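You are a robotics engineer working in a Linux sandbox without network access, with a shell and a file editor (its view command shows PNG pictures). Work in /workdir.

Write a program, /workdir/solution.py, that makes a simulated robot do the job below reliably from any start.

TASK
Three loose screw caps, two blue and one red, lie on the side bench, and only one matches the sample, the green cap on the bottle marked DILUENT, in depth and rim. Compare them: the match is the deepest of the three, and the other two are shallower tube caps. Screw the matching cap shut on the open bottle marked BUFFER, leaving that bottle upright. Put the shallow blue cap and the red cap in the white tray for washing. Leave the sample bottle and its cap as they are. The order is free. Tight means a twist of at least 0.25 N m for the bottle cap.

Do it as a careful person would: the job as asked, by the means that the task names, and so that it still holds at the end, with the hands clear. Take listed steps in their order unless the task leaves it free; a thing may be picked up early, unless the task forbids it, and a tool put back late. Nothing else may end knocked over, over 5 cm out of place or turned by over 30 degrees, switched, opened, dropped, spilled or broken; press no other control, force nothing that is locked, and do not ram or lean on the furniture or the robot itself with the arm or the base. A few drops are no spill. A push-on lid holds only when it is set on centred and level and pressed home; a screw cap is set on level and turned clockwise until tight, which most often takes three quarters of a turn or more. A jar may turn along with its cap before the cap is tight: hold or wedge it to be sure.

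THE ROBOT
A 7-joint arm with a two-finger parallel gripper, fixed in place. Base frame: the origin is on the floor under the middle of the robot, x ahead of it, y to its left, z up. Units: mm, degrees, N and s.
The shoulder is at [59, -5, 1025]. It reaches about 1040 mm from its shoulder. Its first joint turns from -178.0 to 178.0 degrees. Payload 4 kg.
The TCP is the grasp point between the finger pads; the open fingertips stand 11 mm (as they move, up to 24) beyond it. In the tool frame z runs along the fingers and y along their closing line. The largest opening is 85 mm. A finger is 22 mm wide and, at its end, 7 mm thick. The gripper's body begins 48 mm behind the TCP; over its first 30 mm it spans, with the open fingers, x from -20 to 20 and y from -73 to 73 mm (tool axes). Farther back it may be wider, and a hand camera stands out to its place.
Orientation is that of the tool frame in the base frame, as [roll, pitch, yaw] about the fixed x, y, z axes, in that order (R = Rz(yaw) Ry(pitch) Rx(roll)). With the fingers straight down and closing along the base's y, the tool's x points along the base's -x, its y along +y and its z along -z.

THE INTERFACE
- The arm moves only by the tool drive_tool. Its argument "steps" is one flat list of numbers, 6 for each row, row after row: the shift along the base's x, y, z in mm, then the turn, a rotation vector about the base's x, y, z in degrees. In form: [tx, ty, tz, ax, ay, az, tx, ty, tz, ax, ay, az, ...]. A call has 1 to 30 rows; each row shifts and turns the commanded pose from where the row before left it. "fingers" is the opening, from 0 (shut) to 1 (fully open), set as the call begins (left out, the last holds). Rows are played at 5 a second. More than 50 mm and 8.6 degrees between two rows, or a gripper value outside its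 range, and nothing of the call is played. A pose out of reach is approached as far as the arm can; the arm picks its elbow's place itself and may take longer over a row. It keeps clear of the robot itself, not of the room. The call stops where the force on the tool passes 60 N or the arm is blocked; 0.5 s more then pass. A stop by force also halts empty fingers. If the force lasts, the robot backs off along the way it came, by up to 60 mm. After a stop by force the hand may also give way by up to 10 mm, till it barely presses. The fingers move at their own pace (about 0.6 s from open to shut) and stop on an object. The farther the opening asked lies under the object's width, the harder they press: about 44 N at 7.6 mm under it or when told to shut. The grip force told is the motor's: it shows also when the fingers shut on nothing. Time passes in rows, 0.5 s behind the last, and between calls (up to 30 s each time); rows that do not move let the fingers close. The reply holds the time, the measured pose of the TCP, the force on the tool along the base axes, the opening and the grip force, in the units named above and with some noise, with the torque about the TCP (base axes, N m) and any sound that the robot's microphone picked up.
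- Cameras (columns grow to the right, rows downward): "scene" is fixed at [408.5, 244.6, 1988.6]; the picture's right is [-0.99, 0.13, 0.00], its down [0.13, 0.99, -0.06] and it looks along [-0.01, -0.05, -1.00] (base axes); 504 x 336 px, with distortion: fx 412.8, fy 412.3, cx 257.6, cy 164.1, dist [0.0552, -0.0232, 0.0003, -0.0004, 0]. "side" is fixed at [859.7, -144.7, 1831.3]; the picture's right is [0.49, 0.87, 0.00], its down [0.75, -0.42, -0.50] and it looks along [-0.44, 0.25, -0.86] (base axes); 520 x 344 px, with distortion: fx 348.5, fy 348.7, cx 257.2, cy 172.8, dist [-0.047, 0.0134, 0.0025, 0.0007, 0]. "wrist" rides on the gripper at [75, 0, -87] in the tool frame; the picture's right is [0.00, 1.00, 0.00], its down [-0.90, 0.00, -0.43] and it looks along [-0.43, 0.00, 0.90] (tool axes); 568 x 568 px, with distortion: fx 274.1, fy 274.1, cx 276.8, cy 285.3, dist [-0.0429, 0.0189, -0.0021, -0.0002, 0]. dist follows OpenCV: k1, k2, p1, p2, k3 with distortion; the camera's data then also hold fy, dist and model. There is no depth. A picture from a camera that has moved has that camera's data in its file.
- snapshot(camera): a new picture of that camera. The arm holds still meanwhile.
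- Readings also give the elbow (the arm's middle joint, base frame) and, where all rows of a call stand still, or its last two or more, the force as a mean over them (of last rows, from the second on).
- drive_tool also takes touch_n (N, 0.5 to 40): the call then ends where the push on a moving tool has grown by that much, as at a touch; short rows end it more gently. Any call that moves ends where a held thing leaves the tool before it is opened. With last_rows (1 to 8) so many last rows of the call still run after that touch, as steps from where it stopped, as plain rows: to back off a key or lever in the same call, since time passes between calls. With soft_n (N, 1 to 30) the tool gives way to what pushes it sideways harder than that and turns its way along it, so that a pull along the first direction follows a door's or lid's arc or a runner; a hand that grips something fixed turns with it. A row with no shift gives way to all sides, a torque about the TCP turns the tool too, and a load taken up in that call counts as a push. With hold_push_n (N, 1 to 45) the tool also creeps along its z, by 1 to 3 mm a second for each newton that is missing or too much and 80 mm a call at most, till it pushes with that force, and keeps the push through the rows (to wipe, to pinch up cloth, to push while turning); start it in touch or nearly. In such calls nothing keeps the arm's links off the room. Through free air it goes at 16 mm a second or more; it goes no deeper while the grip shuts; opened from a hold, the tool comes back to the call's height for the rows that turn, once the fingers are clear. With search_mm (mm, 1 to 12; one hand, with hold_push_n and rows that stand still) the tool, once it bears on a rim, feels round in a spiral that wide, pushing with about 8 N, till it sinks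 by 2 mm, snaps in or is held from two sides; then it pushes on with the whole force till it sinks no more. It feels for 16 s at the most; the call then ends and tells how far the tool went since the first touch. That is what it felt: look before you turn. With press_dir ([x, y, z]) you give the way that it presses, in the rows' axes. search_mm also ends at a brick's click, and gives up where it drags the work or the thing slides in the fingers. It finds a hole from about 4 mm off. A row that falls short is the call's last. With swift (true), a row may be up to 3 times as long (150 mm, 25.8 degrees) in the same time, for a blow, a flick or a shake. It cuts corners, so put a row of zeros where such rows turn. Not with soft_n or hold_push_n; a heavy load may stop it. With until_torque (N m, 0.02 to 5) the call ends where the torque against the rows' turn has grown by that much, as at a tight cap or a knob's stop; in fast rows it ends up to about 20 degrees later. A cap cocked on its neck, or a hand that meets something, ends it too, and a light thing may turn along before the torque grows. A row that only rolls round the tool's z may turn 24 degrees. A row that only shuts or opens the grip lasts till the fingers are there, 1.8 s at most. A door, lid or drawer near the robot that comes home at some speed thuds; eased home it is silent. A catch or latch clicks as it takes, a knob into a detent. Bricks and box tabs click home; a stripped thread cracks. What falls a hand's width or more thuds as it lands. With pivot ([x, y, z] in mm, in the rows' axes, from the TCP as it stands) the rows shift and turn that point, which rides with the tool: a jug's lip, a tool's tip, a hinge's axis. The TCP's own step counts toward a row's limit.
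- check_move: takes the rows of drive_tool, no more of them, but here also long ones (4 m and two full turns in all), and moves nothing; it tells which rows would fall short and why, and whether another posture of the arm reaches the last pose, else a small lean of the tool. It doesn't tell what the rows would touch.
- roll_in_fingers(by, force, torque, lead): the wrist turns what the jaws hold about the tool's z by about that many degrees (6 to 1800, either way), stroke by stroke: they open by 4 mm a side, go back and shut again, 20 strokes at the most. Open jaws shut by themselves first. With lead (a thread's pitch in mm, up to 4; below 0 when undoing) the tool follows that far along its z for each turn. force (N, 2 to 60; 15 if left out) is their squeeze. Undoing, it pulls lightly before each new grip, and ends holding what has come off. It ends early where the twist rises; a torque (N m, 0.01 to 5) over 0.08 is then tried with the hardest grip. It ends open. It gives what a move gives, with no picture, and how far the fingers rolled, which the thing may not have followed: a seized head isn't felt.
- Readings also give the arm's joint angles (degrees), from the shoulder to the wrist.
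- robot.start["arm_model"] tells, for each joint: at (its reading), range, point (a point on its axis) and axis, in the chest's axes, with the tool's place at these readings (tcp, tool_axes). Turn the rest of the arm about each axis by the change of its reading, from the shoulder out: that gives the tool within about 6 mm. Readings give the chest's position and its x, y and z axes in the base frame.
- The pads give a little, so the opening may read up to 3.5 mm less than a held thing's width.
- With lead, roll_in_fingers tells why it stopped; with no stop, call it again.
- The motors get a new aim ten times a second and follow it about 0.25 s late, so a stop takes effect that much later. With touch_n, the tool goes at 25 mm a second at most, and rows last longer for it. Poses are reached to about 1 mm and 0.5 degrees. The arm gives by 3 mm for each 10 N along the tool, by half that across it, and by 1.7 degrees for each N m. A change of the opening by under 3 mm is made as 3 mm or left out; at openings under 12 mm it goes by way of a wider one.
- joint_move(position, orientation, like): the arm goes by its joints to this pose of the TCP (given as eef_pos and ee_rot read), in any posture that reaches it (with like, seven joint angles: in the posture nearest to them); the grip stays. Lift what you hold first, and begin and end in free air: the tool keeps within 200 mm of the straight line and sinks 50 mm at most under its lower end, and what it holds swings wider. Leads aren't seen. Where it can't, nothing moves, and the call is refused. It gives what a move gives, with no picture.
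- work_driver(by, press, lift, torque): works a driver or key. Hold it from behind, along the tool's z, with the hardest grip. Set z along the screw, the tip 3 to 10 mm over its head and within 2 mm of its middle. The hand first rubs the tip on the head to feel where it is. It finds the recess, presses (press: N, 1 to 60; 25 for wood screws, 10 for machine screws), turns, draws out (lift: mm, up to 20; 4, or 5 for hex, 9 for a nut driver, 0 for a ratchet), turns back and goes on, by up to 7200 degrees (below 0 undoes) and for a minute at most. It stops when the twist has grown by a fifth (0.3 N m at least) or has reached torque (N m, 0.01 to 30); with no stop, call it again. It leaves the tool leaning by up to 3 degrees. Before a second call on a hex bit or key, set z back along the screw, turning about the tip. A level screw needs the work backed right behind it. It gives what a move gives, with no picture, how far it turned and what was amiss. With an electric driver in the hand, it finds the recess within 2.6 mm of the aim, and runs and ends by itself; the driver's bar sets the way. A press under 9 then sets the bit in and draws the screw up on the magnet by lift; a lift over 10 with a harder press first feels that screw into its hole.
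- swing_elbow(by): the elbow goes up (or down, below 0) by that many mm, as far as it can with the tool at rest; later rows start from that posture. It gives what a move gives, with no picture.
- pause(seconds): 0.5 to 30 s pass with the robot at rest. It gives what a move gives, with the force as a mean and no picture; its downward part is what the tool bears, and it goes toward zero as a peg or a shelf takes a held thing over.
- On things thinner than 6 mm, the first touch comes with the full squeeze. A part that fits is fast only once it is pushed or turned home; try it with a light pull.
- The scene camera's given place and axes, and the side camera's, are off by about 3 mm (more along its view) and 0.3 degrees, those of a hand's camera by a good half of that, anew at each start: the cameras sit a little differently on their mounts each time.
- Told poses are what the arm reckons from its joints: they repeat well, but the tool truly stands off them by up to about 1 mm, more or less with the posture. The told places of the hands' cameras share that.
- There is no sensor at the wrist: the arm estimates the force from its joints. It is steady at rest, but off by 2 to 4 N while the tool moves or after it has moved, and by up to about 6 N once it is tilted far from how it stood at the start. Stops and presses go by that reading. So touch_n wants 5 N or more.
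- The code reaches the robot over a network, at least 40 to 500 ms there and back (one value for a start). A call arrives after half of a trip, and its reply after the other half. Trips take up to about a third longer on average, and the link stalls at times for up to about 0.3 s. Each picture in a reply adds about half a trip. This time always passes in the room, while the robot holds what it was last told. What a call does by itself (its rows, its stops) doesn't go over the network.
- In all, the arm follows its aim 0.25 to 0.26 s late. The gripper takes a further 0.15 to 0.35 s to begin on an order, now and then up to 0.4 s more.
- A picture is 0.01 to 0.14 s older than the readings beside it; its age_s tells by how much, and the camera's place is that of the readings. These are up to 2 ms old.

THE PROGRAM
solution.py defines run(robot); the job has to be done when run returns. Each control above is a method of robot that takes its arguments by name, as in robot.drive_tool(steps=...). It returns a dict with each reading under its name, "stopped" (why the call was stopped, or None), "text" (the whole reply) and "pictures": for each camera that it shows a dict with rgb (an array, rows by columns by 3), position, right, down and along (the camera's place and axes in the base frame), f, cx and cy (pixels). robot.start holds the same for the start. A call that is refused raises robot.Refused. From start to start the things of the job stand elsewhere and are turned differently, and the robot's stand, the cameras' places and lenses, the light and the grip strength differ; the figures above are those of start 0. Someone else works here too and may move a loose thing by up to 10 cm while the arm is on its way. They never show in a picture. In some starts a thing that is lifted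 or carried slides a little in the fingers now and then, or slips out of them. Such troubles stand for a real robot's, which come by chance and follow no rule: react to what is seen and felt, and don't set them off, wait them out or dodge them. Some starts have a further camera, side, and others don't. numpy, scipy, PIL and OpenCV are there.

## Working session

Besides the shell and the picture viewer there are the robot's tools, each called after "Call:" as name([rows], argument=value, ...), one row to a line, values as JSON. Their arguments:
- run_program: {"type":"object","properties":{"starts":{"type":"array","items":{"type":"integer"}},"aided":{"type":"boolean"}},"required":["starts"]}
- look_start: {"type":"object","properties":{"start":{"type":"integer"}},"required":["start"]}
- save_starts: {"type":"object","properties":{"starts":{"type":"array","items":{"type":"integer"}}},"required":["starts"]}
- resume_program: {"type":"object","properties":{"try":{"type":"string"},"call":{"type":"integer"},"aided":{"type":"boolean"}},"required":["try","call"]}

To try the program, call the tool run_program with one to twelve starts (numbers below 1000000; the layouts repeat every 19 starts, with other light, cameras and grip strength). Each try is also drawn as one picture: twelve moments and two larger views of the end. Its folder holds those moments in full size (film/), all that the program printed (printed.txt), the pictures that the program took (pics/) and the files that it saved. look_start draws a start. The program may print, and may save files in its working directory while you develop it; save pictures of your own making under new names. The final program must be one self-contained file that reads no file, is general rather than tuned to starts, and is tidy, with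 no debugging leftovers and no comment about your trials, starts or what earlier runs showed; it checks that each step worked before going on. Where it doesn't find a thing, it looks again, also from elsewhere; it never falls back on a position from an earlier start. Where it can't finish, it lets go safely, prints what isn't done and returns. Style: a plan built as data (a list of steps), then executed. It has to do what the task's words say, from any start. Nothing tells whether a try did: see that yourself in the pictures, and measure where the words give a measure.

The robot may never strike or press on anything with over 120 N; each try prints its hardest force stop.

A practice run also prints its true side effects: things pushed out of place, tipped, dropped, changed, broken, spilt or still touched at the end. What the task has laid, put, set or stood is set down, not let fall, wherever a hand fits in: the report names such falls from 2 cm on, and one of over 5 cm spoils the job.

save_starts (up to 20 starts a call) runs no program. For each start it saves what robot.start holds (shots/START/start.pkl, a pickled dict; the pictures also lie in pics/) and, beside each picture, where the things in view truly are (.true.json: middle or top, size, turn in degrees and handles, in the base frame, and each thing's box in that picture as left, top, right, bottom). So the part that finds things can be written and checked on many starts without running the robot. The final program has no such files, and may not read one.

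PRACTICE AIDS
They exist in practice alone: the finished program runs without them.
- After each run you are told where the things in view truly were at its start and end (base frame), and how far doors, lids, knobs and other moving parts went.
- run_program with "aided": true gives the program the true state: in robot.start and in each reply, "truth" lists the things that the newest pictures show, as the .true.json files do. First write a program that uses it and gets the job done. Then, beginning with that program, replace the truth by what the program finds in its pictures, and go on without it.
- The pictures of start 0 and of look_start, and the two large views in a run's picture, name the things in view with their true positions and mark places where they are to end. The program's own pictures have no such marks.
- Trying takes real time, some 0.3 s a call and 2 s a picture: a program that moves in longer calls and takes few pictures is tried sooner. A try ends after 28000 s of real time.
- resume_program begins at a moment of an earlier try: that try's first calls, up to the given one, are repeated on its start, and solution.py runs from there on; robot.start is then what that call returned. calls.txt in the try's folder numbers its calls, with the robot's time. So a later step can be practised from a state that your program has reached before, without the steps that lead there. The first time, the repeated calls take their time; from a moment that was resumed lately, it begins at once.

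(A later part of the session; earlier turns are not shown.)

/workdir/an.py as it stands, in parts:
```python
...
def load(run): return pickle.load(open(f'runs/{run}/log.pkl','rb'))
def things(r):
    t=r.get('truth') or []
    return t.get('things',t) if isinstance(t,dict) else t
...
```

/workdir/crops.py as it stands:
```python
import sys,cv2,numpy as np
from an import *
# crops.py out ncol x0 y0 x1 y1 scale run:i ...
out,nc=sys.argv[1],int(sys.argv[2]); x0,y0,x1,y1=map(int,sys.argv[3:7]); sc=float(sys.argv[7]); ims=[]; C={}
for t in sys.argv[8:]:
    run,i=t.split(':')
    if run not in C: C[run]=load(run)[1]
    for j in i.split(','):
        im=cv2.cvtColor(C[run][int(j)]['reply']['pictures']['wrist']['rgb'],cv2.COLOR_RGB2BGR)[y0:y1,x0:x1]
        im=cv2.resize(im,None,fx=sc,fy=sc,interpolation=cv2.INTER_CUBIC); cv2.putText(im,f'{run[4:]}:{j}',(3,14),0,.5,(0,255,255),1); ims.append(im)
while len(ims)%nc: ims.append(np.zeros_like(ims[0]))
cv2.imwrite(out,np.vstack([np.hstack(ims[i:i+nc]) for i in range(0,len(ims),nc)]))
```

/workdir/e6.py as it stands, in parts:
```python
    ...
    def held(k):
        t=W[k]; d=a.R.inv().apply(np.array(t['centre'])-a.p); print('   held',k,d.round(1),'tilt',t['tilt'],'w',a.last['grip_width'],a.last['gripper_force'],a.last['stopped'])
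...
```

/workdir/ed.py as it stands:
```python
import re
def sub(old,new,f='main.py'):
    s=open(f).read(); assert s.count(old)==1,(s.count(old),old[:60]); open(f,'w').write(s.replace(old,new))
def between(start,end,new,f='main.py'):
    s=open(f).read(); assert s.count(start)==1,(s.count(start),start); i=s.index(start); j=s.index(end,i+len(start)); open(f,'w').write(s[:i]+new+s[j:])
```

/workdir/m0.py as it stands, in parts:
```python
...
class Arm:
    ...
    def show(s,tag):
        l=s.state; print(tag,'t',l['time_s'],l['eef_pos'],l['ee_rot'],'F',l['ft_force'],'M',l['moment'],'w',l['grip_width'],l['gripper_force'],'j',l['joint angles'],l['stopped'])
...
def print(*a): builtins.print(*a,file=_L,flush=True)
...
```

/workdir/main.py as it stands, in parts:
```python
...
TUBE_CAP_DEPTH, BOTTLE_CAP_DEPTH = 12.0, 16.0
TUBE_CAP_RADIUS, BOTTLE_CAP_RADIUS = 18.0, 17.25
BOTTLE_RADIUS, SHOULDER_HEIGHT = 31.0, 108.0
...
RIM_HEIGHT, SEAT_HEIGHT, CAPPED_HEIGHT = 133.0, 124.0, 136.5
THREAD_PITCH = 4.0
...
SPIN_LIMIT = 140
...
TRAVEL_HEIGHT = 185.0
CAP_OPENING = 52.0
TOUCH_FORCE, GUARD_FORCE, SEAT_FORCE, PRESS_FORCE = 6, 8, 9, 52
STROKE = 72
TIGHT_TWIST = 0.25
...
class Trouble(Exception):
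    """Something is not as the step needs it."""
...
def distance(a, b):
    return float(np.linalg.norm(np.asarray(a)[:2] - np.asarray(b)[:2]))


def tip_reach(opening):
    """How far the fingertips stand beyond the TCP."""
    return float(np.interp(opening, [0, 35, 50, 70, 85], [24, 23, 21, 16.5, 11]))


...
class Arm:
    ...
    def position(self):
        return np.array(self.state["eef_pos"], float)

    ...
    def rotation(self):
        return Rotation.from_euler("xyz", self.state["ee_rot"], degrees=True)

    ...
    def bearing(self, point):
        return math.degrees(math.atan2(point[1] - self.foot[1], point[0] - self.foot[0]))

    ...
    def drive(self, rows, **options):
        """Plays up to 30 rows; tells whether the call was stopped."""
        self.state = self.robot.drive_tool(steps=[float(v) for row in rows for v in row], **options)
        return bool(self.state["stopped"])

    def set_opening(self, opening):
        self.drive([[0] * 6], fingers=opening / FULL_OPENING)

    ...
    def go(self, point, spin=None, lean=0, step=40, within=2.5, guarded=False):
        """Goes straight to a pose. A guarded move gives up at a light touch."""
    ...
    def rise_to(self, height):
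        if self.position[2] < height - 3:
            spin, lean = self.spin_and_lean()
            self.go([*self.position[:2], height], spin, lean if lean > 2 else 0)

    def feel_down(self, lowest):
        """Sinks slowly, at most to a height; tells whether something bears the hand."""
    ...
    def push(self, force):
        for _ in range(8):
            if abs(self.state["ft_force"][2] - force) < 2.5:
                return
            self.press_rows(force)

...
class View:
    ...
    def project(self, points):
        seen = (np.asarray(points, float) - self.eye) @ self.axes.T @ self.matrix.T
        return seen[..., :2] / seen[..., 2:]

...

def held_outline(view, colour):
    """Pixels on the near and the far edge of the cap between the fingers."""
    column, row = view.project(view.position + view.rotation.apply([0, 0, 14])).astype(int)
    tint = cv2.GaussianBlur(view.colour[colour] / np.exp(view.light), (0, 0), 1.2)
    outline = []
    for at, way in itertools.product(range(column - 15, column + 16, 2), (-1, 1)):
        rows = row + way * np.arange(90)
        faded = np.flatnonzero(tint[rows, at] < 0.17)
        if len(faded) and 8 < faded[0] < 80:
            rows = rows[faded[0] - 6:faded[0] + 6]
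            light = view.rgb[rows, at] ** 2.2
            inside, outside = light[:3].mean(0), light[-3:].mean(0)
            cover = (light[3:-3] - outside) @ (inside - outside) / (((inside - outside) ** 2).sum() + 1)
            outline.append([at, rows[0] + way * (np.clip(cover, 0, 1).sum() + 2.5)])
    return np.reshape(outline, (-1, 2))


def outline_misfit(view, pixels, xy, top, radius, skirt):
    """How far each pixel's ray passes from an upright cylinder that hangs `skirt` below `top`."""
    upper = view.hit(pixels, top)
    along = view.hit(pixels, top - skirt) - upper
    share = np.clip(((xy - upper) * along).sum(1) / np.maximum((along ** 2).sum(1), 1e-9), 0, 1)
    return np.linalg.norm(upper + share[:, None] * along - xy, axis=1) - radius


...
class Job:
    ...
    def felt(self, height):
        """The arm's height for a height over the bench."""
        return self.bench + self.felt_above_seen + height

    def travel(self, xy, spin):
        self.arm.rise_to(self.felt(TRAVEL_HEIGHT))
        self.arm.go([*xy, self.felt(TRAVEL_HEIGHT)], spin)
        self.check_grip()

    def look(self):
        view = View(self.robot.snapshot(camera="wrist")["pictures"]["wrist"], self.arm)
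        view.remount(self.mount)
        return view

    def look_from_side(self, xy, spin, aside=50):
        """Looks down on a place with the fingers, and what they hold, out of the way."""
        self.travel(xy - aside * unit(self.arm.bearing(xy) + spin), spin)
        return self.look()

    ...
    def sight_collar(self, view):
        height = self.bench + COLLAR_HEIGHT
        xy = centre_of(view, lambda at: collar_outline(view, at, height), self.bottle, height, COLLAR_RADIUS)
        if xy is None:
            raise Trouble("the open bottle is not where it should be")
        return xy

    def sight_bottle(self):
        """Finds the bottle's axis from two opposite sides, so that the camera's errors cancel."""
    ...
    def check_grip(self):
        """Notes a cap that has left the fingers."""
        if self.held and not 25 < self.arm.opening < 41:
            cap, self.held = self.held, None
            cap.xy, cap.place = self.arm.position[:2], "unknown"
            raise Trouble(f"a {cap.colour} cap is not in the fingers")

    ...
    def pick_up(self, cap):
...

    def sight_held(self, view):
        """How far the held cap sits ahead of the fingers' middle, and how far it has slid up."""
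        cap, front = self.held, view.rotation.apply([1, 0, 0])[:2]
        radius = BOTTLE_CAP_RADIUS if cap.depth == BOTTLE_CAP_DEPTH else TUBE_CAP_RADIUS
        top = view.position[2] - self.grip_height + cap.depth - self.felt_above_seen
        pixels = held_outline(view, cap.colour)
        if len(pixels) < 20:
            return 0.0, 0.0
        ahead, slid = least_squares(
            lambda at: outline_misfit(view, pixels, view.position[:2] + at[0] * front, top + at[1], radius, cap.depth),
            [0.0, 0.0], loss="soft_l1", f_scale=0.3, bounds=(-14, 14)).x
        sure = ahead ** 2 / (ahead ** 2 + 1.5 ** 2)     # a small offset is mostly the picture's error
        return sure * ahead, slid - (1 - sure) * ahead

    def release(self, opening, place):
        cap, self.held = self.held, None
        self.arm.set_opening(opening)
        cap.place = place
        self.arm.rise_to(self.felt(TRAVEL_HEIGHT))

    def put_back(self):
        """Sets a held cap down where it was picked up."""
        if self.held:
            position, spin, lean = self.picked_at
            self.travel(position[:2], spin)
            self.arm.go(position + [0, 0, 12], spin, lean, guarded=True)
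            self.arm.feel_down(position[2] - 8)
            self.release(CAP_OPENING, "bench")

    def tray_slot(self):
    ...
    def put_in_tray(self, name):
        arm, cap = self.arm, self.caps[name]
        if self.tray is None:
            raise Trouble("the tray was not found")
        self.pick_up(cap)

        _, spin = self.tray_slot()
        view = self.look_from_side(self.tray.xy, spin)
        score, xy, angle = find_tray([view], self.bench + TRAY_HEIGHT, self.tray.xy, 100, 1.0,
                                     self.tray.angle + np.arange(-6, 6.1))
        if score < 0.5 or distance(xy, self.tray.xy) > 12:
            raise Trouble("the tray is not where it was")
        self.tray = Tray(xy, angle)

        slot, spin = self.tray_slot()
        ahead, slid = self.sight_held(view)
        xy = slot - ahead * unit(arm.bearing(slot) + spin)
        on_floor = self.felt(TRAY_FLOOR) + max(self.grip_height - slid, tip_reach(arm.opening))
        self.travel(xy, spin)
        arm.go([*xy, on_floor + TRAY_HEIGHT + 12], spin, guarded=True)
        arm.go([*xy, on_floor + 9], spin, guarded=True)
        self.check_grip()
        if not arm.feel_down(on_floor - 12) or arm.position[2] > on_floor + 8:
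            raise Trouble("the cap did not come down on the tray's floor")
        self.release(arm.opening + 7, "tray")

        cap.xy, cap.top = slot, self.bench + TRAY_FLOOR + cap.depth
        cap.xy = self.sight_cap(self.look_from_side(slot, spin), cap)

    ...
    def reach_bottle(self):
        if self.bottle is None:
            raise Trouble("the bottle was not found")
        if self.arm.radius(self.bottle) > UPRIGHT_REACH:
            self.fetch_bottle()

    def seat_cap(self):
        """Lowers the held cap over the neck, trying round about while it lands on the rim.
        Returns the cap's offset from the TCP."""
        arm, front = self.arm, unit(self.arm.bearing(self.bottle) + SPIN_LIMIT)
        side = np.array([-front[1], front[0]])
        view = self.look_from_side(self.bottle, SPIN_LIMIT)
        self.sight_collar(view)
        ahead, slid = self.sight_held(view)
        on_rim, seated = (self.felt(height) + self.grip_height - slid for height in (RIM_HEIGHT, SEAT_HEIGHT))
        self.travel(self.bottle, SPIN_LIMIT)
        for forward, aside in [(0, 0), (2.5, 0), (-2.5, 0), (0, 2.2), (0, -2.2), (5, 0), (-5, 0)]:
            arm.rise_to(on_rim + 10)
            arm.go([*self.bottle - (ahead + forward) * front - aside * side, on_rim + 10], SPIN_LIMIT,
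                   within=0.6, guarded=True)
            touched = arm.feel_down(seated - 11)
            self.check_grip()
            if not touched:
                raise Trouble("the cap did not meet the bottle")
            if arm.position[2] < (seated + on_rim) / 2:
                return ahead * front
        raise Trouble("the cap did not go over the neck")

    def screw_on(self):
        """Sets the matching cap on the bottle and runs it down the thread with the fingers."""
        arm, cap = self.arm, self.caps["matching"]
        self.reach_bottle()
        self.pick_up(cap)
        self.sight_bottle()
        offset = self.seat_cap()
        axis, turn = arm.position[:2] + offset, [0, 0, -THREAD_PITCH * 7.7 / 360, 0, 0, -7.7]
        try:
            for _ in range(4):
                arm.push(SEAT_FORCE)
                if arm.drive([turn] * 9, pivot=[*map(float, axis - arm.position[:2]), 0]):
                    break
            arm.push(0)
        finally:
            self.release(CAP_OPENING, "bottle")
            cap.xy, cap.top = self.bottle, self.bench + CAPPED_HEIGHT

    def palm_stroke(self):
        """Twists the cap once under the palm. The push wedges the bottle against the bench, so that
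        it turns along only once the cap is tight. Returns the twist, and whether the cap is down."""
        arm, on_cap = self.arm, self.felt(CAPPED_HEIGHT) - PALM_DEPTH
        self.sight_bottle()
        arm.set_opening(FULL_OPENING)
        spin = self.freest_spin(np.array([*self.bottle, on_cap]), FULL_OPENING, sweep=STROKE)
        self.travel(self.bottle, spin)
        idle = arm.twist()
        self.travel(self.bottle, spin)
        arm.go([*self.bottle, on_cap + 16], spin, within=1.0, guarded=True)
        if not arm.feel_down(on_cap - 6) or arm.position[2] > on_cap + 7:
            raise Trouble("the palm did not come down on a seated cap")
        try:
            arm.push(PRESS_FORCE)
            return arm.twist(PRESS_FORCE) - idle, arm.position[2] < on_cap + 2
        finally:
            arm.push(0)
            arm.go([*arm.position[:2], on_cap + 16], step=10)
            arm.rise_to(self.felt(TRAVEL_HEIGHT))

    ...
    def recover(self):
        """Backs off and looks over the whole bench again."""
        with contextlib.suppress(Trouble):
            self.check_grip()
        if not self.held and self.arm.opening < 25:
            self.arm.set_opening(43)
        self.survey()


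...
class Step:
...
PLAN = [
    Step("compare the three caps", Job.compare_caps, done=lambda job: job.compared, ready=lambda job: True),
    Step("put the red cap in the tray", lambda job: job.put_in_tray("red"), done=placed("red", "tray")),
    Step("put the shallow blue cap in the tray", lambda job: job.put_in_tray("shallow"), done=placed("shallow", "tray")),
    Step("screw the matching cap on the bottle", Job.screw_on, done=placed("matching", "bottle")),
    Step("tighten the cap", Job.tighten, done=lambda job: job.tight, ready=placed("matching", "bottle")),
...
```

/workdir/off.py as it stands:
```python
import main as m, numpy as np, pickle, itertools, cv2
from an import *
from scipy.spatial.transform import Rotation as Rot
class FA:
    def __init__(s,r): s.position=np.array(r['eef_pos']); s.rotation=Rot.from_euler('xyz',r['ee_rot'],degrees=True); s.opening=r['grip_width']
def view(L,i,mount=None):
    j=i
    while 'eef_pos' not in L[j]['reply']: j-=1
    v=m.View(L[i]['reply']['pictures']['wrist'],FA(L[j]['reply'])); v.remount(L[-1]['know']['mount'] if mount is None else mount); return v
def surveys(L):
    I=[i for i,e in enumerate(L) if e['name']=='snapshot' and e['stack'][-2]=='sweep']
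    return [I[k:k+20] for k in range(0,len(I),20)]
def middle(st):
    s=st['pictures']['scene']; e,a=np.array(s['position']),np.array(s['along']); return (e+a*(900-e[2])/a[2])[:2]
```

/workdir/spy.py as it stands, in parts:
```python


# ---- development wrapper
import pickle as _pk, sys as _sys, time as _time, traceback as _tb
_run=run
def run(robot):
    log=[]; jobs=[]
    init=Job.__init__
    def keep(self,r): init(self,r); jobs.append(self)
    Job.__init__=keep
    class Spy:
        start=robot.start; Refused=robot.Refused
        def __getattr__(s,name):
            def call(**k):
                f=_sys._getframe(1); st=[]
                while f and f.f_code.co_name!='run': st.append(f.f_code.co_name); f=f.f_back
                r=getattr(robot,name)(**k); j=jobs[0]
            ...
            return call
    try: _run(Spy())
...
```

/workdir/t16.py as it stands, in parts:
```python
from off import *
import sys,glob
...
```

```bash
cd /workdir && sed -i "s/02\[2-5\]/02[3-5]/" t16.py && python t16.py; python an.py 025_start37 158 185; python crops.py v/a.png 4 150 230 410 470 1.2 025_start37:160 025_start32:114,158 025_start34:112,306
```

```text
023_start6 ['0.99/0.17 d1.6 a-0', '0.99/0.19 d1.0 a-0', '1.00/0.20 d1.0 a-0', '1.00/0.18 d1.9 a0']
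023_start9 ['1.00/0.16 d1.9 a1', '1.00/0.15 d1.7 a-1', '1.00/0.15 d1.9 a1', '1.00/0.15 d1.9 a0']
024_start1 ['1.00/0.14 d0.6 a0', '1.00/0.12 d0.6 a0', '1.00/0.12 d0.8 a0', '1.00/0.15 d0.7 a0']
024_start6 ['0.92/0.17 d2.3 a2', '0.99/0.21 d1.6 a-0', '0.97/0.22 d1.0 a-0', '1.00/0.19 d2.3 a0']
024_start9 ['1.00/0.16 d1.9 a1', '1.00/0.16 d1.7 a-1', '1.00/0.17 d1.7 a-1', '1.00/0.16 d1.9 a0']
025_start29 ['1.00/0.15 d0.7 a-0', '1.00/0.21 d1.3 a-0', '1.00/0.23 d1.3 a-0', '1.00/0.20 d0.7 a-0']
025_start31 ['1.00/0.23 d1.7 a-1', '1.00/0.17 d1.7 a-1', '1.00/0.24 d1.7 a-1', '1.00/0.22 d1.7 a0']
025_start32 ['0.98/0.14 d0.2 a2', '0.97/0.15 d1.0 a2', '0.97/0.14 d1.2 a0', '0.98/0.16 d0.5 a2']
025_start34 ['0.99/0.16 d2.3 a0', '1.00/0.20 d2.3 a0', '0.99/0.18 d2.1 a-0', '1.00/0.16 d1.7 a-1']
025_start37 ['1.00/0.17 d1.4 a0', '0.99/0.20 d1.0 a-1', '0.99/0.16 d2.0 a0', '1.00/0.18 d2.2 a0']
025_start6 ['1.00/0.17 d1.5 a-0', '0.99/0.19 d1.9 a-0', '0.99/0.19 d1.9 a-0', '1.00/0.18 d1.5 a-0']
158 screw_on>pick_up>rise_to>go [516.5, 289.0, 1085.6] [-179.7, -0.2, 32.6] F[1.4, -0.6, -0.2] Mz0.08 w34.5 
159 screw_on>sight_bottle>look_from_side>travel>go [378.5, 468.0, 1083.6] [179.8, 0.1, -34.4] F[-0.6, 1.6, 0.6] Mz0.13 w34.5 
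160 screw_on>sight_bottle>look_from_side>look B[418.0, 436.0, 966.0] y-36.0 t0 C[378.0, 468.0, 1068.0] t1 rel 190.0
161 screw_on>sight_bottle>look_from_side>travel>go [456.5, 406.2, 1086.8] [-179.7, 0.1, 135.7] F[-1.1, 2.2, 1.0] Mz0.07 w34.5 
162 screw_on>sight_bottle>look_from_side>travel>go [454.8, 403.6, 1085.3] [-179.7, 0.1, 135.6] F[-1.3, 2.2, 2.2] Mz0.11 w34.5 
163 screw_on>sight_bottle>look_from_side>look B[418.0, 436.0, 966.0] y-36.0 t0 C[455.0, 404.0, 1070.0] t1 rel 359.0
164 screw_on>seat_cap>look_from_side>travel>go [467.7, 445.9, 1085.1] [179.7, -0.3, -172.8] F[-0.3, -0.1, -0.5] Mz0.03 w34.5 
165 screw_on>seat_cap>look_from_side>look B[418.0, 436.0, 966.0] y-36.0 t0 C[468.0, 446.0, 1069.0] t0 rel 51.0
166 screw_on>seat_cap>travel>go [418.4, 435.4, 1085.4] [179.8, 0.1, -169.3] F[1.3, 1.4, 1.6] Mz0.12 w34.5 
167 screw_on>seat_cap>go [418.1, 435.9, 1065.7] [179.8, 0.1, -169.3] F[0.9, 2.3, 2.4] Mz0.09 w34.5 
168 screw_on>seat_cap>feel_down [418.2, 436.3, 1047.5] [-179.8, 0.0, -169.3] F[0.9, 0.8, 2.5] Mz0.13 w34.5 STOP
169 screw_on>seat_cap>feel_down [418.1, 436.2, 1047.5] [-179.8, 0.0, -169.3] F[1.3, 1.2, 2.4] Mz0.1 w34.5 STOP
170 screw_on>push>press_rows [418.2, 436.2, 1047.5] [-179.9, 0.0, -169.3] F[1.3, 0.7, 6.8] Mz0.11 w34.5 
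171 screw_on [417.4, 436.2, 1046.9] [180.0, 0.0, 121.7] F[-1.2, -0.7, 4.3] Mz0.05 w34.5 
172 screw_on>push>press_rows [417.4, 436.2, 1046.9] [180.0, 0.0, 121.7] F[-1.3, -1.2, 7.2] Mz0.05 w34.5 
173 screw_on [417.6, 438.0, 1046.1] [179.9, 0.1, 52.6] F[0.3, -0.4, 8.2] Mz0.14 w34.5 
174 screw_on [419.7, 438.4, 1045.0] [-180.0, -0.2, -16.7] F[-0.7, 1.4, 9.1] Mz-0.01 w34.5 
175 screw_on [422.5, 434.4, 1044.7] [-179.7, 0.2, -86.2] F[0.1, 2.0, 9.2] Mz0.14 w34.5 
176 screw_on>push>press_rows [422.2, 434.0, 1044.6] [-180.0, 0.0, -86.3] F[0.2, 1.5, 4.3] Mz0.15 w34.5 
177 screw_on>push>press_rows [421.7, 433.7, 1044.6] [179.8, -0.1, -86.3] F[-0.5, 1.3, 1.5] Mz0.14 w34.5 
178 screw_on>release>set_opening [421.6, 433.8, 1044.6] [179.7, -0.1, -86.3] F[-0.9, 1.0, 0.9] Mz0.11 w52.4 
179 screw_on>release>rise_to>go [421.1, 433.2, 1084.6] [179.8, -0.1, -86.3] F[0.9, 1.3, 1.3] Mz-0.05 w52.4 
180 en>palm_stroke>sight_bottle>look_from_side>travel>go [379.8, 468.0, 1085.9] [179.9, 0.0, -34.3] F[0.5, 0.4, -0.1] Mz0.02 w52.4 
181 tighten>palm_stroke>sight_bottle>look_from_side>look B[421.0, 434.0, 966.0] y-70.0 t0 C[421.0, 434.0, 1029.0] t0 rel 172.0
182 en>palm_stroke>sight_bottle>look_from_side>travel>go [457.3, 402.6, 1085.6] [-179.9, 0.2, 135.5] F[0.5, -0.7, 0.7] Mz-0.06 w52.4 
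183 tighten>palm_stroke>sight_bottle>look_from_side>look B[421.0, 434.0, 966.0] y-70.0 t0 C[421.0, 434.0, 1029.0] t0 rel 172.0
184 tighten>palm_stroke>set_opening [457.0, 402.9, 1085.7] [-179.9, 0.2, 135.3] F[0.5, -0.6, 0.7] Mz-0.07 w85.1 
185 tighten>palm_stroke>travel>go [422.0, 433.8, 1085.3] [-179.7, 0.0, 52.2] F[2.0, 1.0, 0.4] Mz0.1 w85.1 
```

View /workdir/v/a.png

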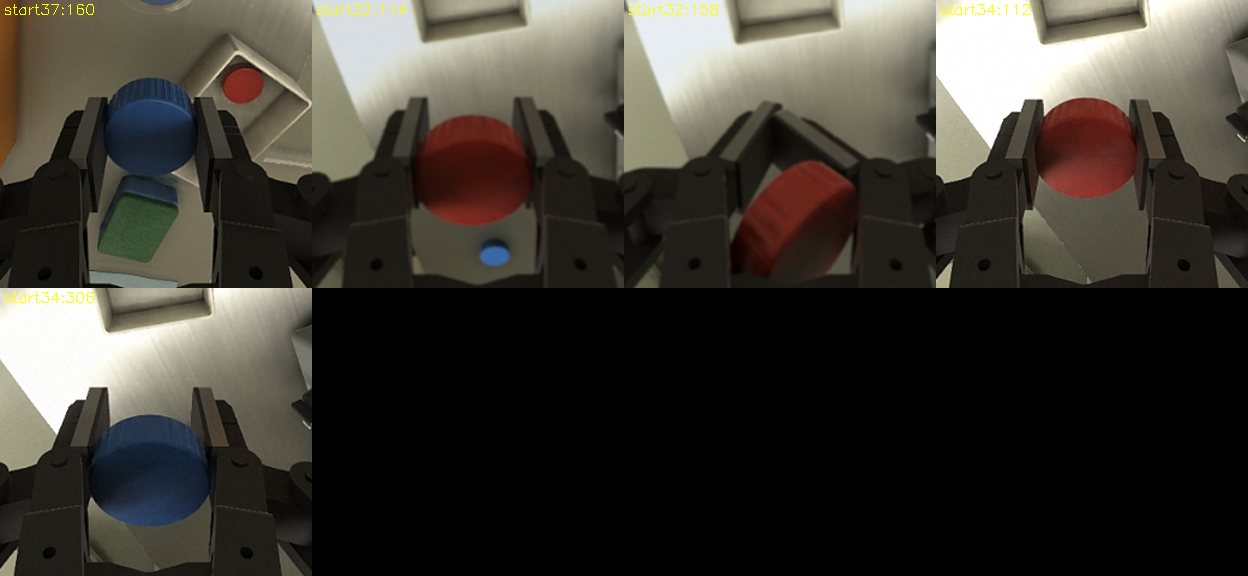

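```bash
cd /workdir && cat > t19.py <<'E'
from off import *
import sys,glob
def held_offset(view, colour, top, radius, depth):
    """How far the cap between the fingers sits ahead of their middle and above `top`, judged by
    where its far and its near edge show most sharply; None if they don't show."""
    tinted = np.clip(cv2.GaussianBlur(view.colour[colour] / np.exp(view.light), (0, 0), 1.2) / 0.2, 0, 1)
    slope = cv2.Sobel(cv2.GaussianBlur(np.log(view.rgb + 20), (0, 0), 1.0), -1, 0, 1)
    sharp = np.sqrt(np.linalg.norm(slope, axis=2))
    ahead, slid = (grid.reshape(-1, 1) for grid in np.mgrid[-6:6.1:0.25, -6:34:0.25])
    front = view.rotation.apply([1, 0, 0])
    middle = [*view.position[:2], top] + ahead * front + slid * [0, 0, 1]
    arc = radius * view.rotation.apply([[*unit(angle), 0] for angle in range(-45, 46, 5)])
    scores = []
    for edge, inward in ((arc - [0, 0, depth], 5), (-arc, -5)):
        pixels = view.project(middle[:, None] + edge).astype(np.float32)
        inside = cv2.remap(tinted, pixels + np.float32([0, inward]), None, cv2.INTER_LINEAR)
        scores.append((inside * cv2.remap(sharp, pixels, None, cv2.INTER_CUBIC)).mean(1))
    score = np.sqrt(scores[0] * scores[1])
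    best = np.argmax(score * (1 - (ahead[:, 0] / 12) ** 2))
    return ahead[best, 0], slid[best, 0], score[best]
unit=m.unit
if __name__=='__main__':
  E=[]
  for run in sorted(glob.glob(sys.argv[1] if len(sys.argv)>1 else 'runs/02[3-5]_*')):
    run=run[5:]; st,L=load(run); out=[]
    for i,e in enumerate(L):
        if e['name']!='snapshot' or e['stack'][-2]=='sweep': continue
        k=e['know']; held=[n for n,c in k['caps'].items() if c[4]=='hand']
        if not held: continue
        v=view(L,i,k['mount']); n=held[0]; depth=16 if n=='matching' else 12; radius=17.25 if depth==16 else 18
        T=[t for t in things(e['reply']) if 'cap' in t['name']]
        t=min(T,key=lambda t:np.linalg.norm(v.position-t['centre'])); d=v.rotation.inv().apply(t['centre']-v.position)
        top=v.position[2]-k['grip']+depth-k['felt']
        a,s,q=held_offset(v,'red' if n=='red' else 'blue',top,radius,depth); ts=k["grip"]-depth/2-d[2]
        if ts<20: E.append((a-d[0],s-ts,d[0],n=='matching',q))
        if abs(a-d[0])>1.5 or abs(s-ts)>1.6: out.append(f'{i}{n[0]} a{a:.1f}/{d[0]:.1f} s{s:.1f}/{ts:.1f} q{q:.2f}')
    print(run,' | '.join(out))
  E=np.array(E)
  for f in (0,1): print(f,(E[:,3]==f).sum(),E[E[:,3]==f].mean(0).round(2),E[E[:,3]==f].std(0).round(2),E[E[:,3]==f,4].min())
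E
python t19.py
```

```text
023_start6 141m a-1.5/0.4 s-0.8/-0.1 q1.33
023_start9 98m a0.0/1.9 s9.8/9.2 q1.35 | 101m a-1.0/0.9 s9.0/9.2 q1.38
024_start1 106m a-1.0/0.8 s0.5/1.5 q1.54
024_start6 121m a-1.0/-0.5 s-2.0/-0.2 q1.44
024_start9 112m a-1.2/0.8 s0.0/-0.6 q1.38
025_start29 68r a-0.2/1.4 s-0.5/-0.2 q1.00 | 117m a0.0/0.8 s-1.5/0.2 q1.57 | 119m a-1.0/0.7 s-1.8/0.6 q1.59 | 121m a-0.5/1.4 s-1.2/1.8 q1.50
025_start31 
025_start32 158r a2.0/0.3 s25.2/51.2 q0.02 | 203r a-1.5/0.2 s33.8/52.1 q0.01 | 498m a-0.5/1.5 s-1.8/1.1 q1.46 | 500m a-1.2/0.5 s-2.0/0.9 q1.21 | 502m a0.0/1.2 s-1.5/0.7 q1.40 | 703r a0.2/-0.7 s4.5/48.0 q0.02 | 747r a1.8/-1.5 s33.8/47.9 q0.03
025_start34 199r a1.8/-0.4 s31.2/48.2 q0.06 | 306s a-2.0/-0.1 s32.8/33.4 q1.34 | 442m a-1.5/0.2 s0.0/0.7 q1.67 | 444m a-2.8/-1.0 s-0.2/0.8 q1.54 | 688r a-6.0/-1.1 s33.8/46.1 q0.05
025_start37 163m a-1.5/0.2 s0.8/2.1 q1.43
025_start6 137m a-2.2/-0.5 s-0.5/-0.3 q1.48
0 29 [-0.21 -0.2  -0.47  0.    1.42] [0.78 0.62 0.78 0.   0.19] 0.8650835752487183
1 33 [-1.21 -1.01  0.08  1.    1.44] [0.59 0.87 0.9  0.   0.13] 1.1789525747299194
```

```bash
cd /workdir && for p in "16.8 0" "17.0 0.5" "16.9 0.5"; do set -- $p; sed "s/radius=17.25 if/radius=$1 if/; s/arc - \[0, 0, depth\]/arc - [0, 0, depth-$2]/" t19.py > t19b.py; echo $p; python t19b.py | tail -2; done
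```

```text
16.8 0
0 29 [-0.21 -0.2  -0.47  0.    1.42] [0.78 0.62 0.78 0.   0.19] 0.8650835752487183
1 33 [0.07 0.74 0.08 1.   1.44] [0.62 0.85 0.9  0.   0.13] 1.1790817975997925
17.0 0.5
0 29 [ 0.2   0.19 -0.47  0.    1.42] [0.77 0.65 0.78 0.   0.19] 0.866493821144104
1 33 [-0.09  0.36  0.08  1.    1.44] [0.61 0.85 0.9  0.   0.13] 1.1749542951583862
16.9 0.5
0 29 [ 0.2   0.19 -0.47  0.    1.42] [0.77 0.65 0.78 0.   0.19] 0.866493821144104
1 33 [0.21 0.77 0.08 1.   1.44] [0.62 0.86 0.9  0.   0.13] 1.1726362705230713
```

```bash
cd /workdir && cat > p4.py <<'E'
from ed import *
sub('18.0, 17.25','18.0, 17.0')
between('''def held_outline(view, colour):''','''def outline_misfit''','''def held_offset(view, colour, top, radius, depth):
    """How far the cap between the fingers sits ahead of their middle and above `top`, judged by
    where its far and its near edge show most sharply; None if they don't show."""
    tinted = np.clip(cv2.GaussianBlur(view.colour[colour] / np.exp(view.light), (0, 0), 1.2) / 0.2, 0, 1)
    slope = cv2.Sobel(cv2.GaussianBlur(np.log(view.rgb + 20), (0, 0), 1.0), -1, 0, 1)
    sharp = np.sqrt(np.linalg.norm(slope, axis=2))
    ahead, up = np.mgrid[-6:6.1:0.25, -6:34:0.25].reshape(2, -1, 1, 1)
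    middles = [*view.position[:2], top] + ahead * view.rotation.apply([1, 0, 0]) + up * [0, 0, 1]
    arc = radius * view.rotation.apply([[*unit(angle), 0] for angle in range(-45, 46, 5)])
    score = 1.0
    for edge, inward in ((arc - [0, 0, depth - 0.3], 5), (-arc, -5)):
        pixels = view.project(middles + edge).astype(np.float32)
        inside = cv2.remap(tinted, pixels + np.float32([0, inward]), None, cv2.INTER_LINEAR)
        score *= np.sqrt(np.abs((inside * cv2.remap(sharp, pixels, None, cv2.INTER_CUBIC)).mean(1)))
    best = np.argmax(score * (1 - (ahead.ravel() / 12) ** 2))
    return (ahead.item(best), up.item(best)) if score[best] > 0.4 else None


''')
between('''    def sight_held(self, view):''','''    def release(''','''    def sight_held(self, view):
        """How far the held cap sits ahead of the fingers' middle, and its rim below the TCP."""
        cap = self.held
        radius = BOTTLE_CAP_RADIUS if cap.depth == BOTTLE_CAP_DEPTH else TUBE_CAP_RADIUS
        top = view.position[2] - self.grip_height + cap.depth - self.felt_above_seen
        offset = held_offset(view, cap.colour, top, radius, cap.depth)
        if offset is None:
            raise Trouble(f"a {cap.colour} cap does not sit squarely in the fingers")
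        return offset[0], self.grip_height - offset[1]

''')
sub('''        ahead, slid = self.sight_held(view)
        xy = slot''','''        ahead, below = self.sight_held(view)
        xy = slot''')
sub('max(self.grip_height - slid, tip_reach(arm.opening))','max(below, tip_reach(arm.opening))')
between('''    def seat_cap(self):''','''    def palm_stroke''','''    def seat_cap(self):
        """Lowers the held cap over the neck, trying round about while it lands on the rim."""
        arm = self.arm
        view = self.look_from_side(self.bottle, SPIN_LIMIT)
        if distance(self.sight_collar(view), self.bottle) > 3.5:
            self.sight_bottle()
            view = self.look_from_side(self.bottle, SPIN_LIMIT)
        ahead, below = self.sight_held(view)
        front, side = (unit(arm.bearing(self.bottle) + SPIN_LIMIT + turn) for turn in (0, 90))
        for forward, aside in [(0, 0), (2.5, 0), (-2.5, 0), (0, 2.2), (0, -2.2), (5, 0), (-5, 0)]:
            if below < tip_reach(arm.opening) - FINGER_ROOM:
                raise Trouble("the cap has slid too far up the fingers")
            clear = self.felt(RIM_HEIGHT + 10) + max(below, tip_reach(arm.opening))
            arm.rise_to(clear)
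            arm.go([*self.bottle - (ahead + forward) * front - aside * side, clear], SPIN_LIMIT,
                   within=0.6, guarded=True)
            touched = arm.feel_down(self.felt(SEAT_HEIGHT - 15) + below)
            self.check_grip()
            if not touched:
                raise Trouble("the cap did not meet the bottle")
            below = self.sight_held(self.look())[1]
            if arm.position[2] - below < self.felt((SEAT_HEIGHT + RIM_HEIGHT) / 2):
                return
        raise Trouble("the cap did not go over the neck")

    def run_down(self):
        """Takes a fresh grip on the seated cap and turns it down the thread."""
        arm = self.arm
        arm.go([*self.bottle, self.felt(SEAT_HEIGHT) + self.grip_height], SPIN_LIMIT, within=0.7)
        arm.set_opening(0)
        for _ in range(4):
            arm.push(SEAT_FORCE)
            centring = (self.bottle - arm.position[:2]) / 18
            if arm.drive([[*centring, -THREAD_PITCH * 7.7 / 360, 0, 0, -7.7]] * 9):
                break
        arm.push(0)

    def screw_on(self):
        cap = self.caps["matching"]
        self.reach_bottle()
        self.sight_bottle()
        self.pick_up(cap)
        self.seat_cap()
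        self.let_go(CAP_OPENING, "bottle")
        cap.xy, cap.top = self.bottle, self.bench + CAPPED_HEIGHT
        try:
            self.run_down()
        finally:
            self.arm.set_opening(CAP_OPENING)
            self.arm.rise_to(self.felt(TRAVEL_HEIGHT))

''')
sub('''    def release(self, opening, place):
        cap, self.held = self.held, None
        self.arm.set_opening(opening)
        cap.place = place
        self.arm.rise_to(self.felt(TRAVEL_HEIGHT))
''','''    def let_go(self, opening, place):
        self.arm.set_opening(opening)
        self.held.place, self.held = place, None
''')
sub('''            self.release(CAP_OPENING, "bench")
''','''            self.let_go(CAP_OPENING, "bench")
            self.arm.rise_to(self.felt(TRAVEL_HEIGHT))
''')
sub('self.release(arm.opening + 7, "tray")','self.let_go(arm.opening + 7, "tray")')
sub('''        """Backs off and looks over the whole bench again."""
        with contextlib.suppress(Trouble):
            self.check_grip()
''','''        """Frees the hand and looks over the whole bench again."""
        with contextlib.suppress(Trouble):
            self.put_back()
''')
sub('''CAP_OPENING = 52.0
''','''CAP_OPENING = 52.0
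FINGER_ROOM = 6.0           # how far the fingertips may stand below the cap as it is set on
''')
E
python p4.py && python -c "import main" && cat > exp1.py <<'E'

def exp(job):
    arm=job.arm
    job.sight_bottle()
    for tips in (121,118,115,112,109,106):
        arm.set_opening(52)
        job.travel(job.bottle,0) if tips==121 else None
        arm.go([*job.bottle,job.felt(tips)+23],0,within=0.7,guarded=True)
        arm.set_opening(0)
        print(tips,arm.position,arm.opening,arm.state['ft_force'])
    arm.set_opening(52); job.travel(job.bottle,0)
    for w in (34.4,36.5):
        arm.set_opening(w); arm.go([*job.bottle,job.felt(140)+23],0,within=0.6)
        print(w,arm.opening,arm.feel_down(job.felt(95)+23),arm.position[2]-23-job.felt(0))
        arm.set_opening(52); job.travel(job.bottle,0)
    raise SystemExit
PLAN[1:]=[Step('exp',exp,done=lambda job:False)]
E
sed -i 's/    raise SystemExit/    job.finished=True/; s/done=lambda job:False/done=lambda job:hasattr(job,"finished")/' exp1.py; cat main.py exp1.py spy.py > solution.py
```

```text
(no output)
```

Call:
run_program(starts=[37], aided=true)

```text
start 37: the program ran to its end; ended at 219 s after 155 calls; force stops 0; side effects: none; picture: runs/026_start37/film.png
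truly, at the start (base frame, mm): buffer bottle middle [418.0, 436.0, 966.0], turned -36.0 degrees; tall tube cap middle [629.0, 149.0, 906.0], turned -135.0 degrees; reagent reservoir middle [262.0, 470.0, 921.0], turned 111.0 degrees; tall tube cap middle [629.0, 262.0, 906.0], turned -135.0 degrees; diluent bottle middle [825.0, 165.0, 966.0], turned -62.0 degrees; sponge middle [191.0, 615.0, 916.0]
truly, at the end (base frame, mm): buffer bottle middle [419.0, 437.0, 966.0], turned -25.0 degrees; tall tube cap middle [629.0, 149.0, 906.0], turned -135.0 degrees; reagent reservoir middle [262.0, 470.0, 921.0], turned 111.0 degrees; tall tube cap middle [629.0, 262.0, 906.0], turned -135.0 degrees; diluent bottle middle [825.0, 165.0, 966.0], turned -62.0 degrees; bottle cap middle [825.0, 165.0, 1028.0], turned -62.0 degrees
truly, parts that move: stirrer plate stir dial turns from 0 (shut) to 180 (open) degrees: 0 at the start, 0 to 0 on the way, 0 at the end; stirrer plate heat dial turns from 270 (shut) to 0 (open) degrees: 270 at the start, 270 to 270 on the way, 270 at the end; bench cleaner bottle trigger turns from 0 (shut) to 20 (open) degrees: -0 at the start, -0 to -0 on the way, -0 at the end; lab balance tare button slides from 0 (shut) to 2 (open) mm: -0 at the start, -0 to -0 on the way, -0 at the end
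121 [ 418.   435.9 1044.1] 28.8 [0.5, 1.5, 0.1]
118 [ 418.1  435.8 1041.4] 28.8 [1.4, 2.5, -0.2]
115 [ 418.2  436.  1039.7] 28.8 [0.9, 0.3, 2.0]
112 [ 418.6  436.3 1039.2] 29.2 [-1.4, 0.3, 6.9]
109 [ 418.4  436.8 1037.9] 29.9 [0.9, 1.6, 7.9]
106 [ 418.4  436.1 1032.4] 34.5 [0.4, 0.6, 4.6]
34.4 34.5 True 108.71146871755082
36.5 36.1 True 106.81146871755072
Done.
```

```bash
cd /workdir && sed -i 's/^FINGER_ROOM = 6.0           #/FINGER_ROOM = 13.0          #/' main.py && cat main.py spy.py > solution.py
```

```text
(no output)
```

Call:
run_program(starts=[32,34,35,40,42,45], aided=true)

```text
start 32: the program ran to its end; ended at 428 s after 271 calls; force stops 0; side effects: none; picture: runs/027_start32/film.png
truly, at the start (base frame, mm): buffer bottle middle [476.0, 393.0, 966.0], turned -22.0 degrees; tall tube cap middle [594.0, 43.0, 906.0], turned -135.0 degrees; reagent reservoir middle [358.0, 323.0, 921.0], turned 133.0 degrees; tall tube cap middle [594.0, 156.0, 906.0], turned -135.0 degrees; diluent bottle middle [891.0, 200.0, 966.0], turned 73.0 degrees; bottle cap middle [481.0, 184.0, 908.0], turned -135.0 degrees; stirrer plate heat dial middle [550.0, 289.0, 950.0], turned to 270.0 degrees (shut 270.0, open 0.0); stirrer plate stir dial middle [614.0, 225.0, 950.0], turned to 0.0 degrees (shut 0.0, open 180.0)
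truly, at the end (base frame, mm): buffer bottle middle [476.0, 389.0, 966.0], turned -108.0 degrees; tall tube cap middle [377.0, 306.0, 910.0], turned 176.0 degrees; reagent reservoir middle [359.0, 323.0, 921.0], turned 133.0 degrees; tall tube cap middle [340.0, 340.0, 910.0], turned -48.0 degrees; diluent bottle middle [891.0, 200.0, 966.0], turned 73.0 degrees
truly, parts that move: stirrer plate heat dial turns from 270 (shut) to 0 (open) degrees: 270 at the start, 270 to 270 on the way, 270 at the end; stirrer plate stir dial turns from 0 (shut) to 180 (open) degrees: 0 at the start, 0 to 0 on the way, 0 at the end; bench cleaner bottle trigger turns from 0 (shut) to 20 (open) degrees: -0 at the start, -0 to -0 on the way, -0 at the end; lab balance tare button slides from 0 (shut) to 2 (open) mm: -0 at the start, -0 to -0 on the way, -0 at the end
Trying to screw the matching cap on the bottle: a blue cap is not where it should be.
The cap took a twist of about 0.28 N m.
Done.

start 34: the program ran to its end; ended at 373 s after 223 calls; force stops 0; side effects: none; picture: runs/027_start34/film.png
truly, at the start (base frame, mm): buffer bottle middle [529.0, 356.0, 966.0], turned 105.0 degrees; tall tube cap middle [594.0, -28.0, 906.0], turned -135.0 degrees; reagent reservoir middle [372.0, 294.0, 921.0], turned 120.0 degrees; tall tube cap middle [594.0, 85.0, 906.0], turned -135.0 degrees; diluent bottle middle [693.0, -97.0, 966.0], turned 31.0 degrees; sponge middle [155.0, 438.0, 916.0]; tall tube middle [350.0, 484.0, 959.0], turned -135.0 degrees; tall tube middle [428.0, 407.0, 959.0], turned -135.0 degrees; tall tube stand middle [389.0, 446.0, 925.0], turned -135.0 degrees; bench cleaner bottle middle [233.0, 615.0, 1012.0],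 turned -65.0 degrees; stirrer plate heat dial middle [550.0, 218.0, 950.0], turned to 270.0 degrees (shut 270.0, open 0.0); bottle cap middle [481.0, 113.0, 908.0], turned -135.0 degrees; conical flask middle [537.0, 509.0, 972.0], turned -45.0 degrees; bench cloth middle [7.0, 612.0, 901.0], its own corners [[3.0, 756.0, 901.0], [-133.0, 613.0, 901.0], [10.0, 475.0, 901.0], [146.0, 618.0, 901.0]], 100% lying open
truly, at the end (base frame, mm): buffer bottle middle [530.0, 352.0, 966.0], turned 20.0 degrees; tall tube cap middle [385.0, 272.0, 910.0], turned -22.0 degrees; reagent reservoir middle [372.0, 294.0, 921.0], turned 120.0 degrees; tall tube cap middle [358.0, 316.0, 910.0], turned -57.0 degrees; diluent bottle middle [693.0, -97.0, 966.0], turned 31.0 degrees; bottle cap middle [693.0, -97.0, 1028.0], turned 31.0 degrees
truly, parts that move: stirrer plate heat dial turns from 270 (shut) to 0 (open) degrees: 270 at the start, 270 to 270 on the way, 270 at the end; stirrer plate stir dial turns from 0 (shut) to 180 (open) degrees: 0 at the start, 0 to 0 on the way, 0 at the end; bench cleaner bottle trigger turns from 0 (shut) to 20 (open) degrees: -0 at the start, -0 to -0 on the way, -0 at the end; lab balance tare button slides from 0 (shut) to 2 (open) mm: -0 at the start, -0 to -0 on the way, -0 at the end
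The cap took a twist of about 0.45 N m.
Done.

start 35: the program ran to its end; ended at 494 s after 264 calls; force stops 0; side effects: none; picture: runs/027_start35/film.png
truly, at the start (base frame, mm): buffer bottle middle [555.0, 455.0, 966.0], turned -64.0 degrees; tall tube cap middle [629.0, 78.0, 906.0], turned -135.0 degrees; reagent reservoir middle [370.0, 433.0, 921.0], turned 62.0 degrees; tall tube cap middle [629.0, 191.0, 906.0], turned -135.0 degrees; diluent bottle middle [845.0, 79.0, 966.0], turned 83.0 degrees; bottle cap middle [516.0, 219.0, 908.0], turned -135.0 degrees; stirrer plate heat dial middle [586.0, 324.0, 950.0], turned to 270.0 degrees (shut 270.0, open 0.0); stirrer plate stir dial middle [649.0, 261.0, 950.0], turned to 0.0 degrees (shut 0.0, open 180.0); bottle cap middle [845.0, 79.0, 1028.0], turned 83.0 degrees; tall tube middle [463.0, 513.0, 959.0], turned -135.0 degrees
truly, at the end (base frame, mm): buffer bottle middle [555.0, 455.0, 966.0], turned -147.0 degrees; tall tube cap middle [361.0, 411.0, 910.0], turned -81.0 degrees; reagent reservoir middle [371.0, 433.0, 921.0], turned 62.0 degrees; tall tube cap middle [383.0, 453.0, 910.0], turned -122.0 degrees; diluent bottle middle [845.0, 79.0, 966.0], turned 83.0 degrees; bottle cap middle [845.0, 79.0, 1028.0], turned 83.0 degrees
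truly, parts that move: stirrer plate heat dial turns from 270 (shut) to 0 (open) degrees: 270 at the start, 270 to 270 on the way, 270 at the end; stirrer plate stir dial turns from 0 (shut) to 180 (open) degrees: 0 at the start, 0 to 0 on the way, 0 at the end; bench cleaner bottle trigger turns from 0 (shut) to 20 (open) degrees: -0 at the start, -0 to -0 on the way, -0 at the end; lab balance tare button slides from 0 (shut) to 2 (open) mm: -0 at the start, -0 to -0 on the way, -0 at the end
The cap took a twist of about 0.36 N m.
Done.

start 40: the program ran to its end; ended at 401 s after 221 calls; force stops 0; side effects: none; picture: runs/027_start40/film.png
truly, at the start (base frame, mm): buffer bottle middle [407.0, 141.0, 966.0], turned -108.0 degrees; tall tube cap middle [594.0, -28.0, 906.0], turned -135.0 degrees; reagent reservoir middle [319.0, 326.0, 921.0], turned 132.0 degrees; tall tube cap middle [594.0, 85.0, 906.0], turned -135.0 degrees; diluent bottle middle [681.0, -59.0, 966.0], turned -101.0 degrees; sponge middle [156.0, 438.0, 916.0]; tall tube middle [350.0, 484.0, 959.0], turned -135.0 degrees; tall tube middle [428.0, 407.0, 959.0], turned -135.0 degrees; tall tube stand middle [389.0, 445.0, 925.0], turned -135.0 degrees; bench cleaner bottle middle [233.0, 615.0, 1012.0], turned -65.0 degrees; stirrer plate heat dial middle [550.0, 218.0, 950.0], turned to 270.0 degrees (shut 270.0, open 0.0); bottle cap middle [481.0, 113.0, 908.0], turned -135.0 degrees; conical flask middle [537.0, 509.0, 972.0], turned -45.0 degrees; bench cloth middle [7.0, 612.0, 901.0], its own corners [[3.0, 756.0, 901.0], [-133.0, 613.0, 901.0], [10.0, 475.0, 901.0], [146.0, 618.0, 901.0]], 100% lying open
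truly, at the end (base frame, mm): buffer bottle middle [410.0, 144.0, 966.0], turned 166.0 degrees; tall tube cap middle [335.0, 308.0, 910.0], turned -121.0 degrees; reagent reservoir middle [319.0, 326.0, 921.0], turned 132.0 degrees; tall tube cap middle [303.0, 343.0, 910.0], turned -83.0 degrees; diluent bottle middle [681.0, -59.0, 966.0], turned -101.0 degrees; bottle cap middle [681.0, -59.0, 1028.0], turned -101.0 degrees; bottle cap middle [410.0, 144.0, 1029.0], turned 104.0 degrees
truly, parts that move: stirrer plate heat dial turns from 270 (shut) to 0 (open) degrees: 270 at the start, 270 to 270 on the way, 270 at the end; stirrer plate stir dial turns from 0 (shut) to 180 (open) degrees: 0 at the start, 0 to 0 on the way, 0 at the end; bench cleaner bottle trigger turns from 0 (shut) to 20 (open) degrees: -0 at the start, -0 to -0 on the way, -0 at the end
The cap took a twist of about 0.28 N m.
Done.

start 42: the program ran to its end; ended at 441 s after 256 calls; force stops 0; side effects: none; picture: runs/027_start42/film.png
truly, at the start (base frame, mm): buffer bottle middle [555.0, 449.0, 966.0], turned 104.0 degrees; tall tube cap middle [629.0, 78.0, 906.0], turned -135.0 degrees; reagent reservoir middle [289.0, 363.0, 921.0], turned -113.0 degrees; tall tube cap middle [629.0, 191.0, 906.0], turned -135.0 degrees; diluent bottle middle [958.0, 253.0, 966.0], turned 154.0 degrees; sponge middle [191.0, 545.0, 916.0]; bottle cap middle [516.0, 219.0, 908.0], turned -135.0 degrees; tall tube middle [463.0, 513.0, 959.0], turned -135.0 degrees; tall tube middle [385.0, 591.0, 959.0], turned -135.0 degrees; tall tube stand middle [424.0, 552.0, 925.0], turned -135.0 degrees; stirrer plate heat dial middle [586.0, 324.0, 950.0], turned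 to 270.0 degrees (shut 270.0, open 0.0); stirrer plate stir dial middle [649.0, 261.0, 950.0], turned to 0.0 degrees (shut 0.0, open 180.0)
truly, at the end (base frame, mm): buffer bottle middle [554.0, 449.0, 966.0], turned 17.0 degrees; tall tube cap middle [280.0, 342.0, 910.0], turned -77.0 degrees; reagent reservoir middle [289.0, 363.0, 921.0], turned -113.0 degrees; tall tube cap middle [298.0, 384.0, 910.0], turned -144.0 degrees; diluent bottle middle [958.0, 253.0, 966.0], turned 154.0 degrees
truly, parts that move: stirrer plate heat dial turns from 270 (shut) to 0 (open) degrees: 270 at the start, 270 to 270 on the way, 270 at the end; stirrer plate stir dial turns from 0 (shut) to 180 (open) degrees: 0 at the start, 0 to 0 on the way, 0 at the end; bench cleaner bottle trigger turns from 0 (shut) to 20 (open) degrees: -0 at the start, -0 to -0 on the way, -0 at the end; lab balance tare button slides from 0 (shut) to 2 (open) mm: -0 at the start, -0 to -0 on the way, -0 at the end
The cap took a twist of about 0.37 N m.
Done.

start 45: the program ran to its end; ended at 531 s after 261 calls; force stops 0; side effects: none; picture: runs/027_start45/film.png
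truly, at the start (base frame, mm): buffer bottle middle [517.0, 431.0, 966.0], turned 125.0 degrees; tall tube cap middle [559.0, 7.0, 906.0], turned -135.0 degrees; reagent reservoir middle [204.0, 277.0, 921.0], turned -60.0 degrees; tall tube cap middle [559.0, 120.0, 906.0], turned -135.0 degrees; diluent bottle middle [862.0, 186.0, 966.0], turned -153.0 degrees; stirrer plate heat dial middle [515.0, 254.0, 950.0], turned to 270.0 degrees (shut 270.0, open 0.0); tall tube middle [392.0, 442.0, 959.0], turned -135.0 degrees; bottle cap middle [445.0, 149.0, 908.0], turned -135.0 degrees; stirrer plate stir dial middle [579.0, 190.0, 950.0], turned to 0.0 degrees (shut 0.0, open 180.0); tall tube stand middle [353.0, 481.0, 925.0], turned -135.0 degrees; tall tube middle [315.0, 520.0, 959.0], turned -135.0 degrees; stirrer plate middle [647.0, 322.0, 950.0], turned -45.0 degrees; conical flask middle [502.0, 545.0, 972.0], turned -45.0 degrees; sponge middle [120.0, 474.0, 916.0]; bench cleaner bottle middle [198.0, 651.0, 1012.0], turned -65.0 degrees; measuring cylinder middle [445.0, 686.0, 1025.0], turned -45.0 degrees
truly, at the end (base frame, mm): buffer bottle middle [518.0, 431.0, 966.0], turned 39.0 degrees; tall tube cap middle [215.0, 256.0, 910.0], turned -15.0 degrees; reagent reservoir middle [204.0, 277.0, 921.0], turned -60.0 degrees; tall tube cap middle [192.0, 298.0, 910.0], turned -59.0 degrees; diluent bottle middle [862.0, 186.0, 966.0], turned -153.0 degrees
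truly, parts that move: stirrer plate heat dial turns from 270 (shut) to 0 (open) degrees: 270 at the start, 270 to 270 on the way, 270 at the end; stirrer plate stir dial turns from 0 (shut) to 180 (open) degrees: 0 at the start, 0 to 0 on the way, 0 at the end; bench cleaner bottle trigger turns from 0 (shut) to 20 (open) degrees: -0 at the start, -0 to -0 on the way, -0 at the end; lab balance tare button slides from 0 (shut) to 2 (open) mm: -0 at the start, -0 to -0 on the way, -0 at the end
The cap took a twist of about 0.26 N m.
Done.
```

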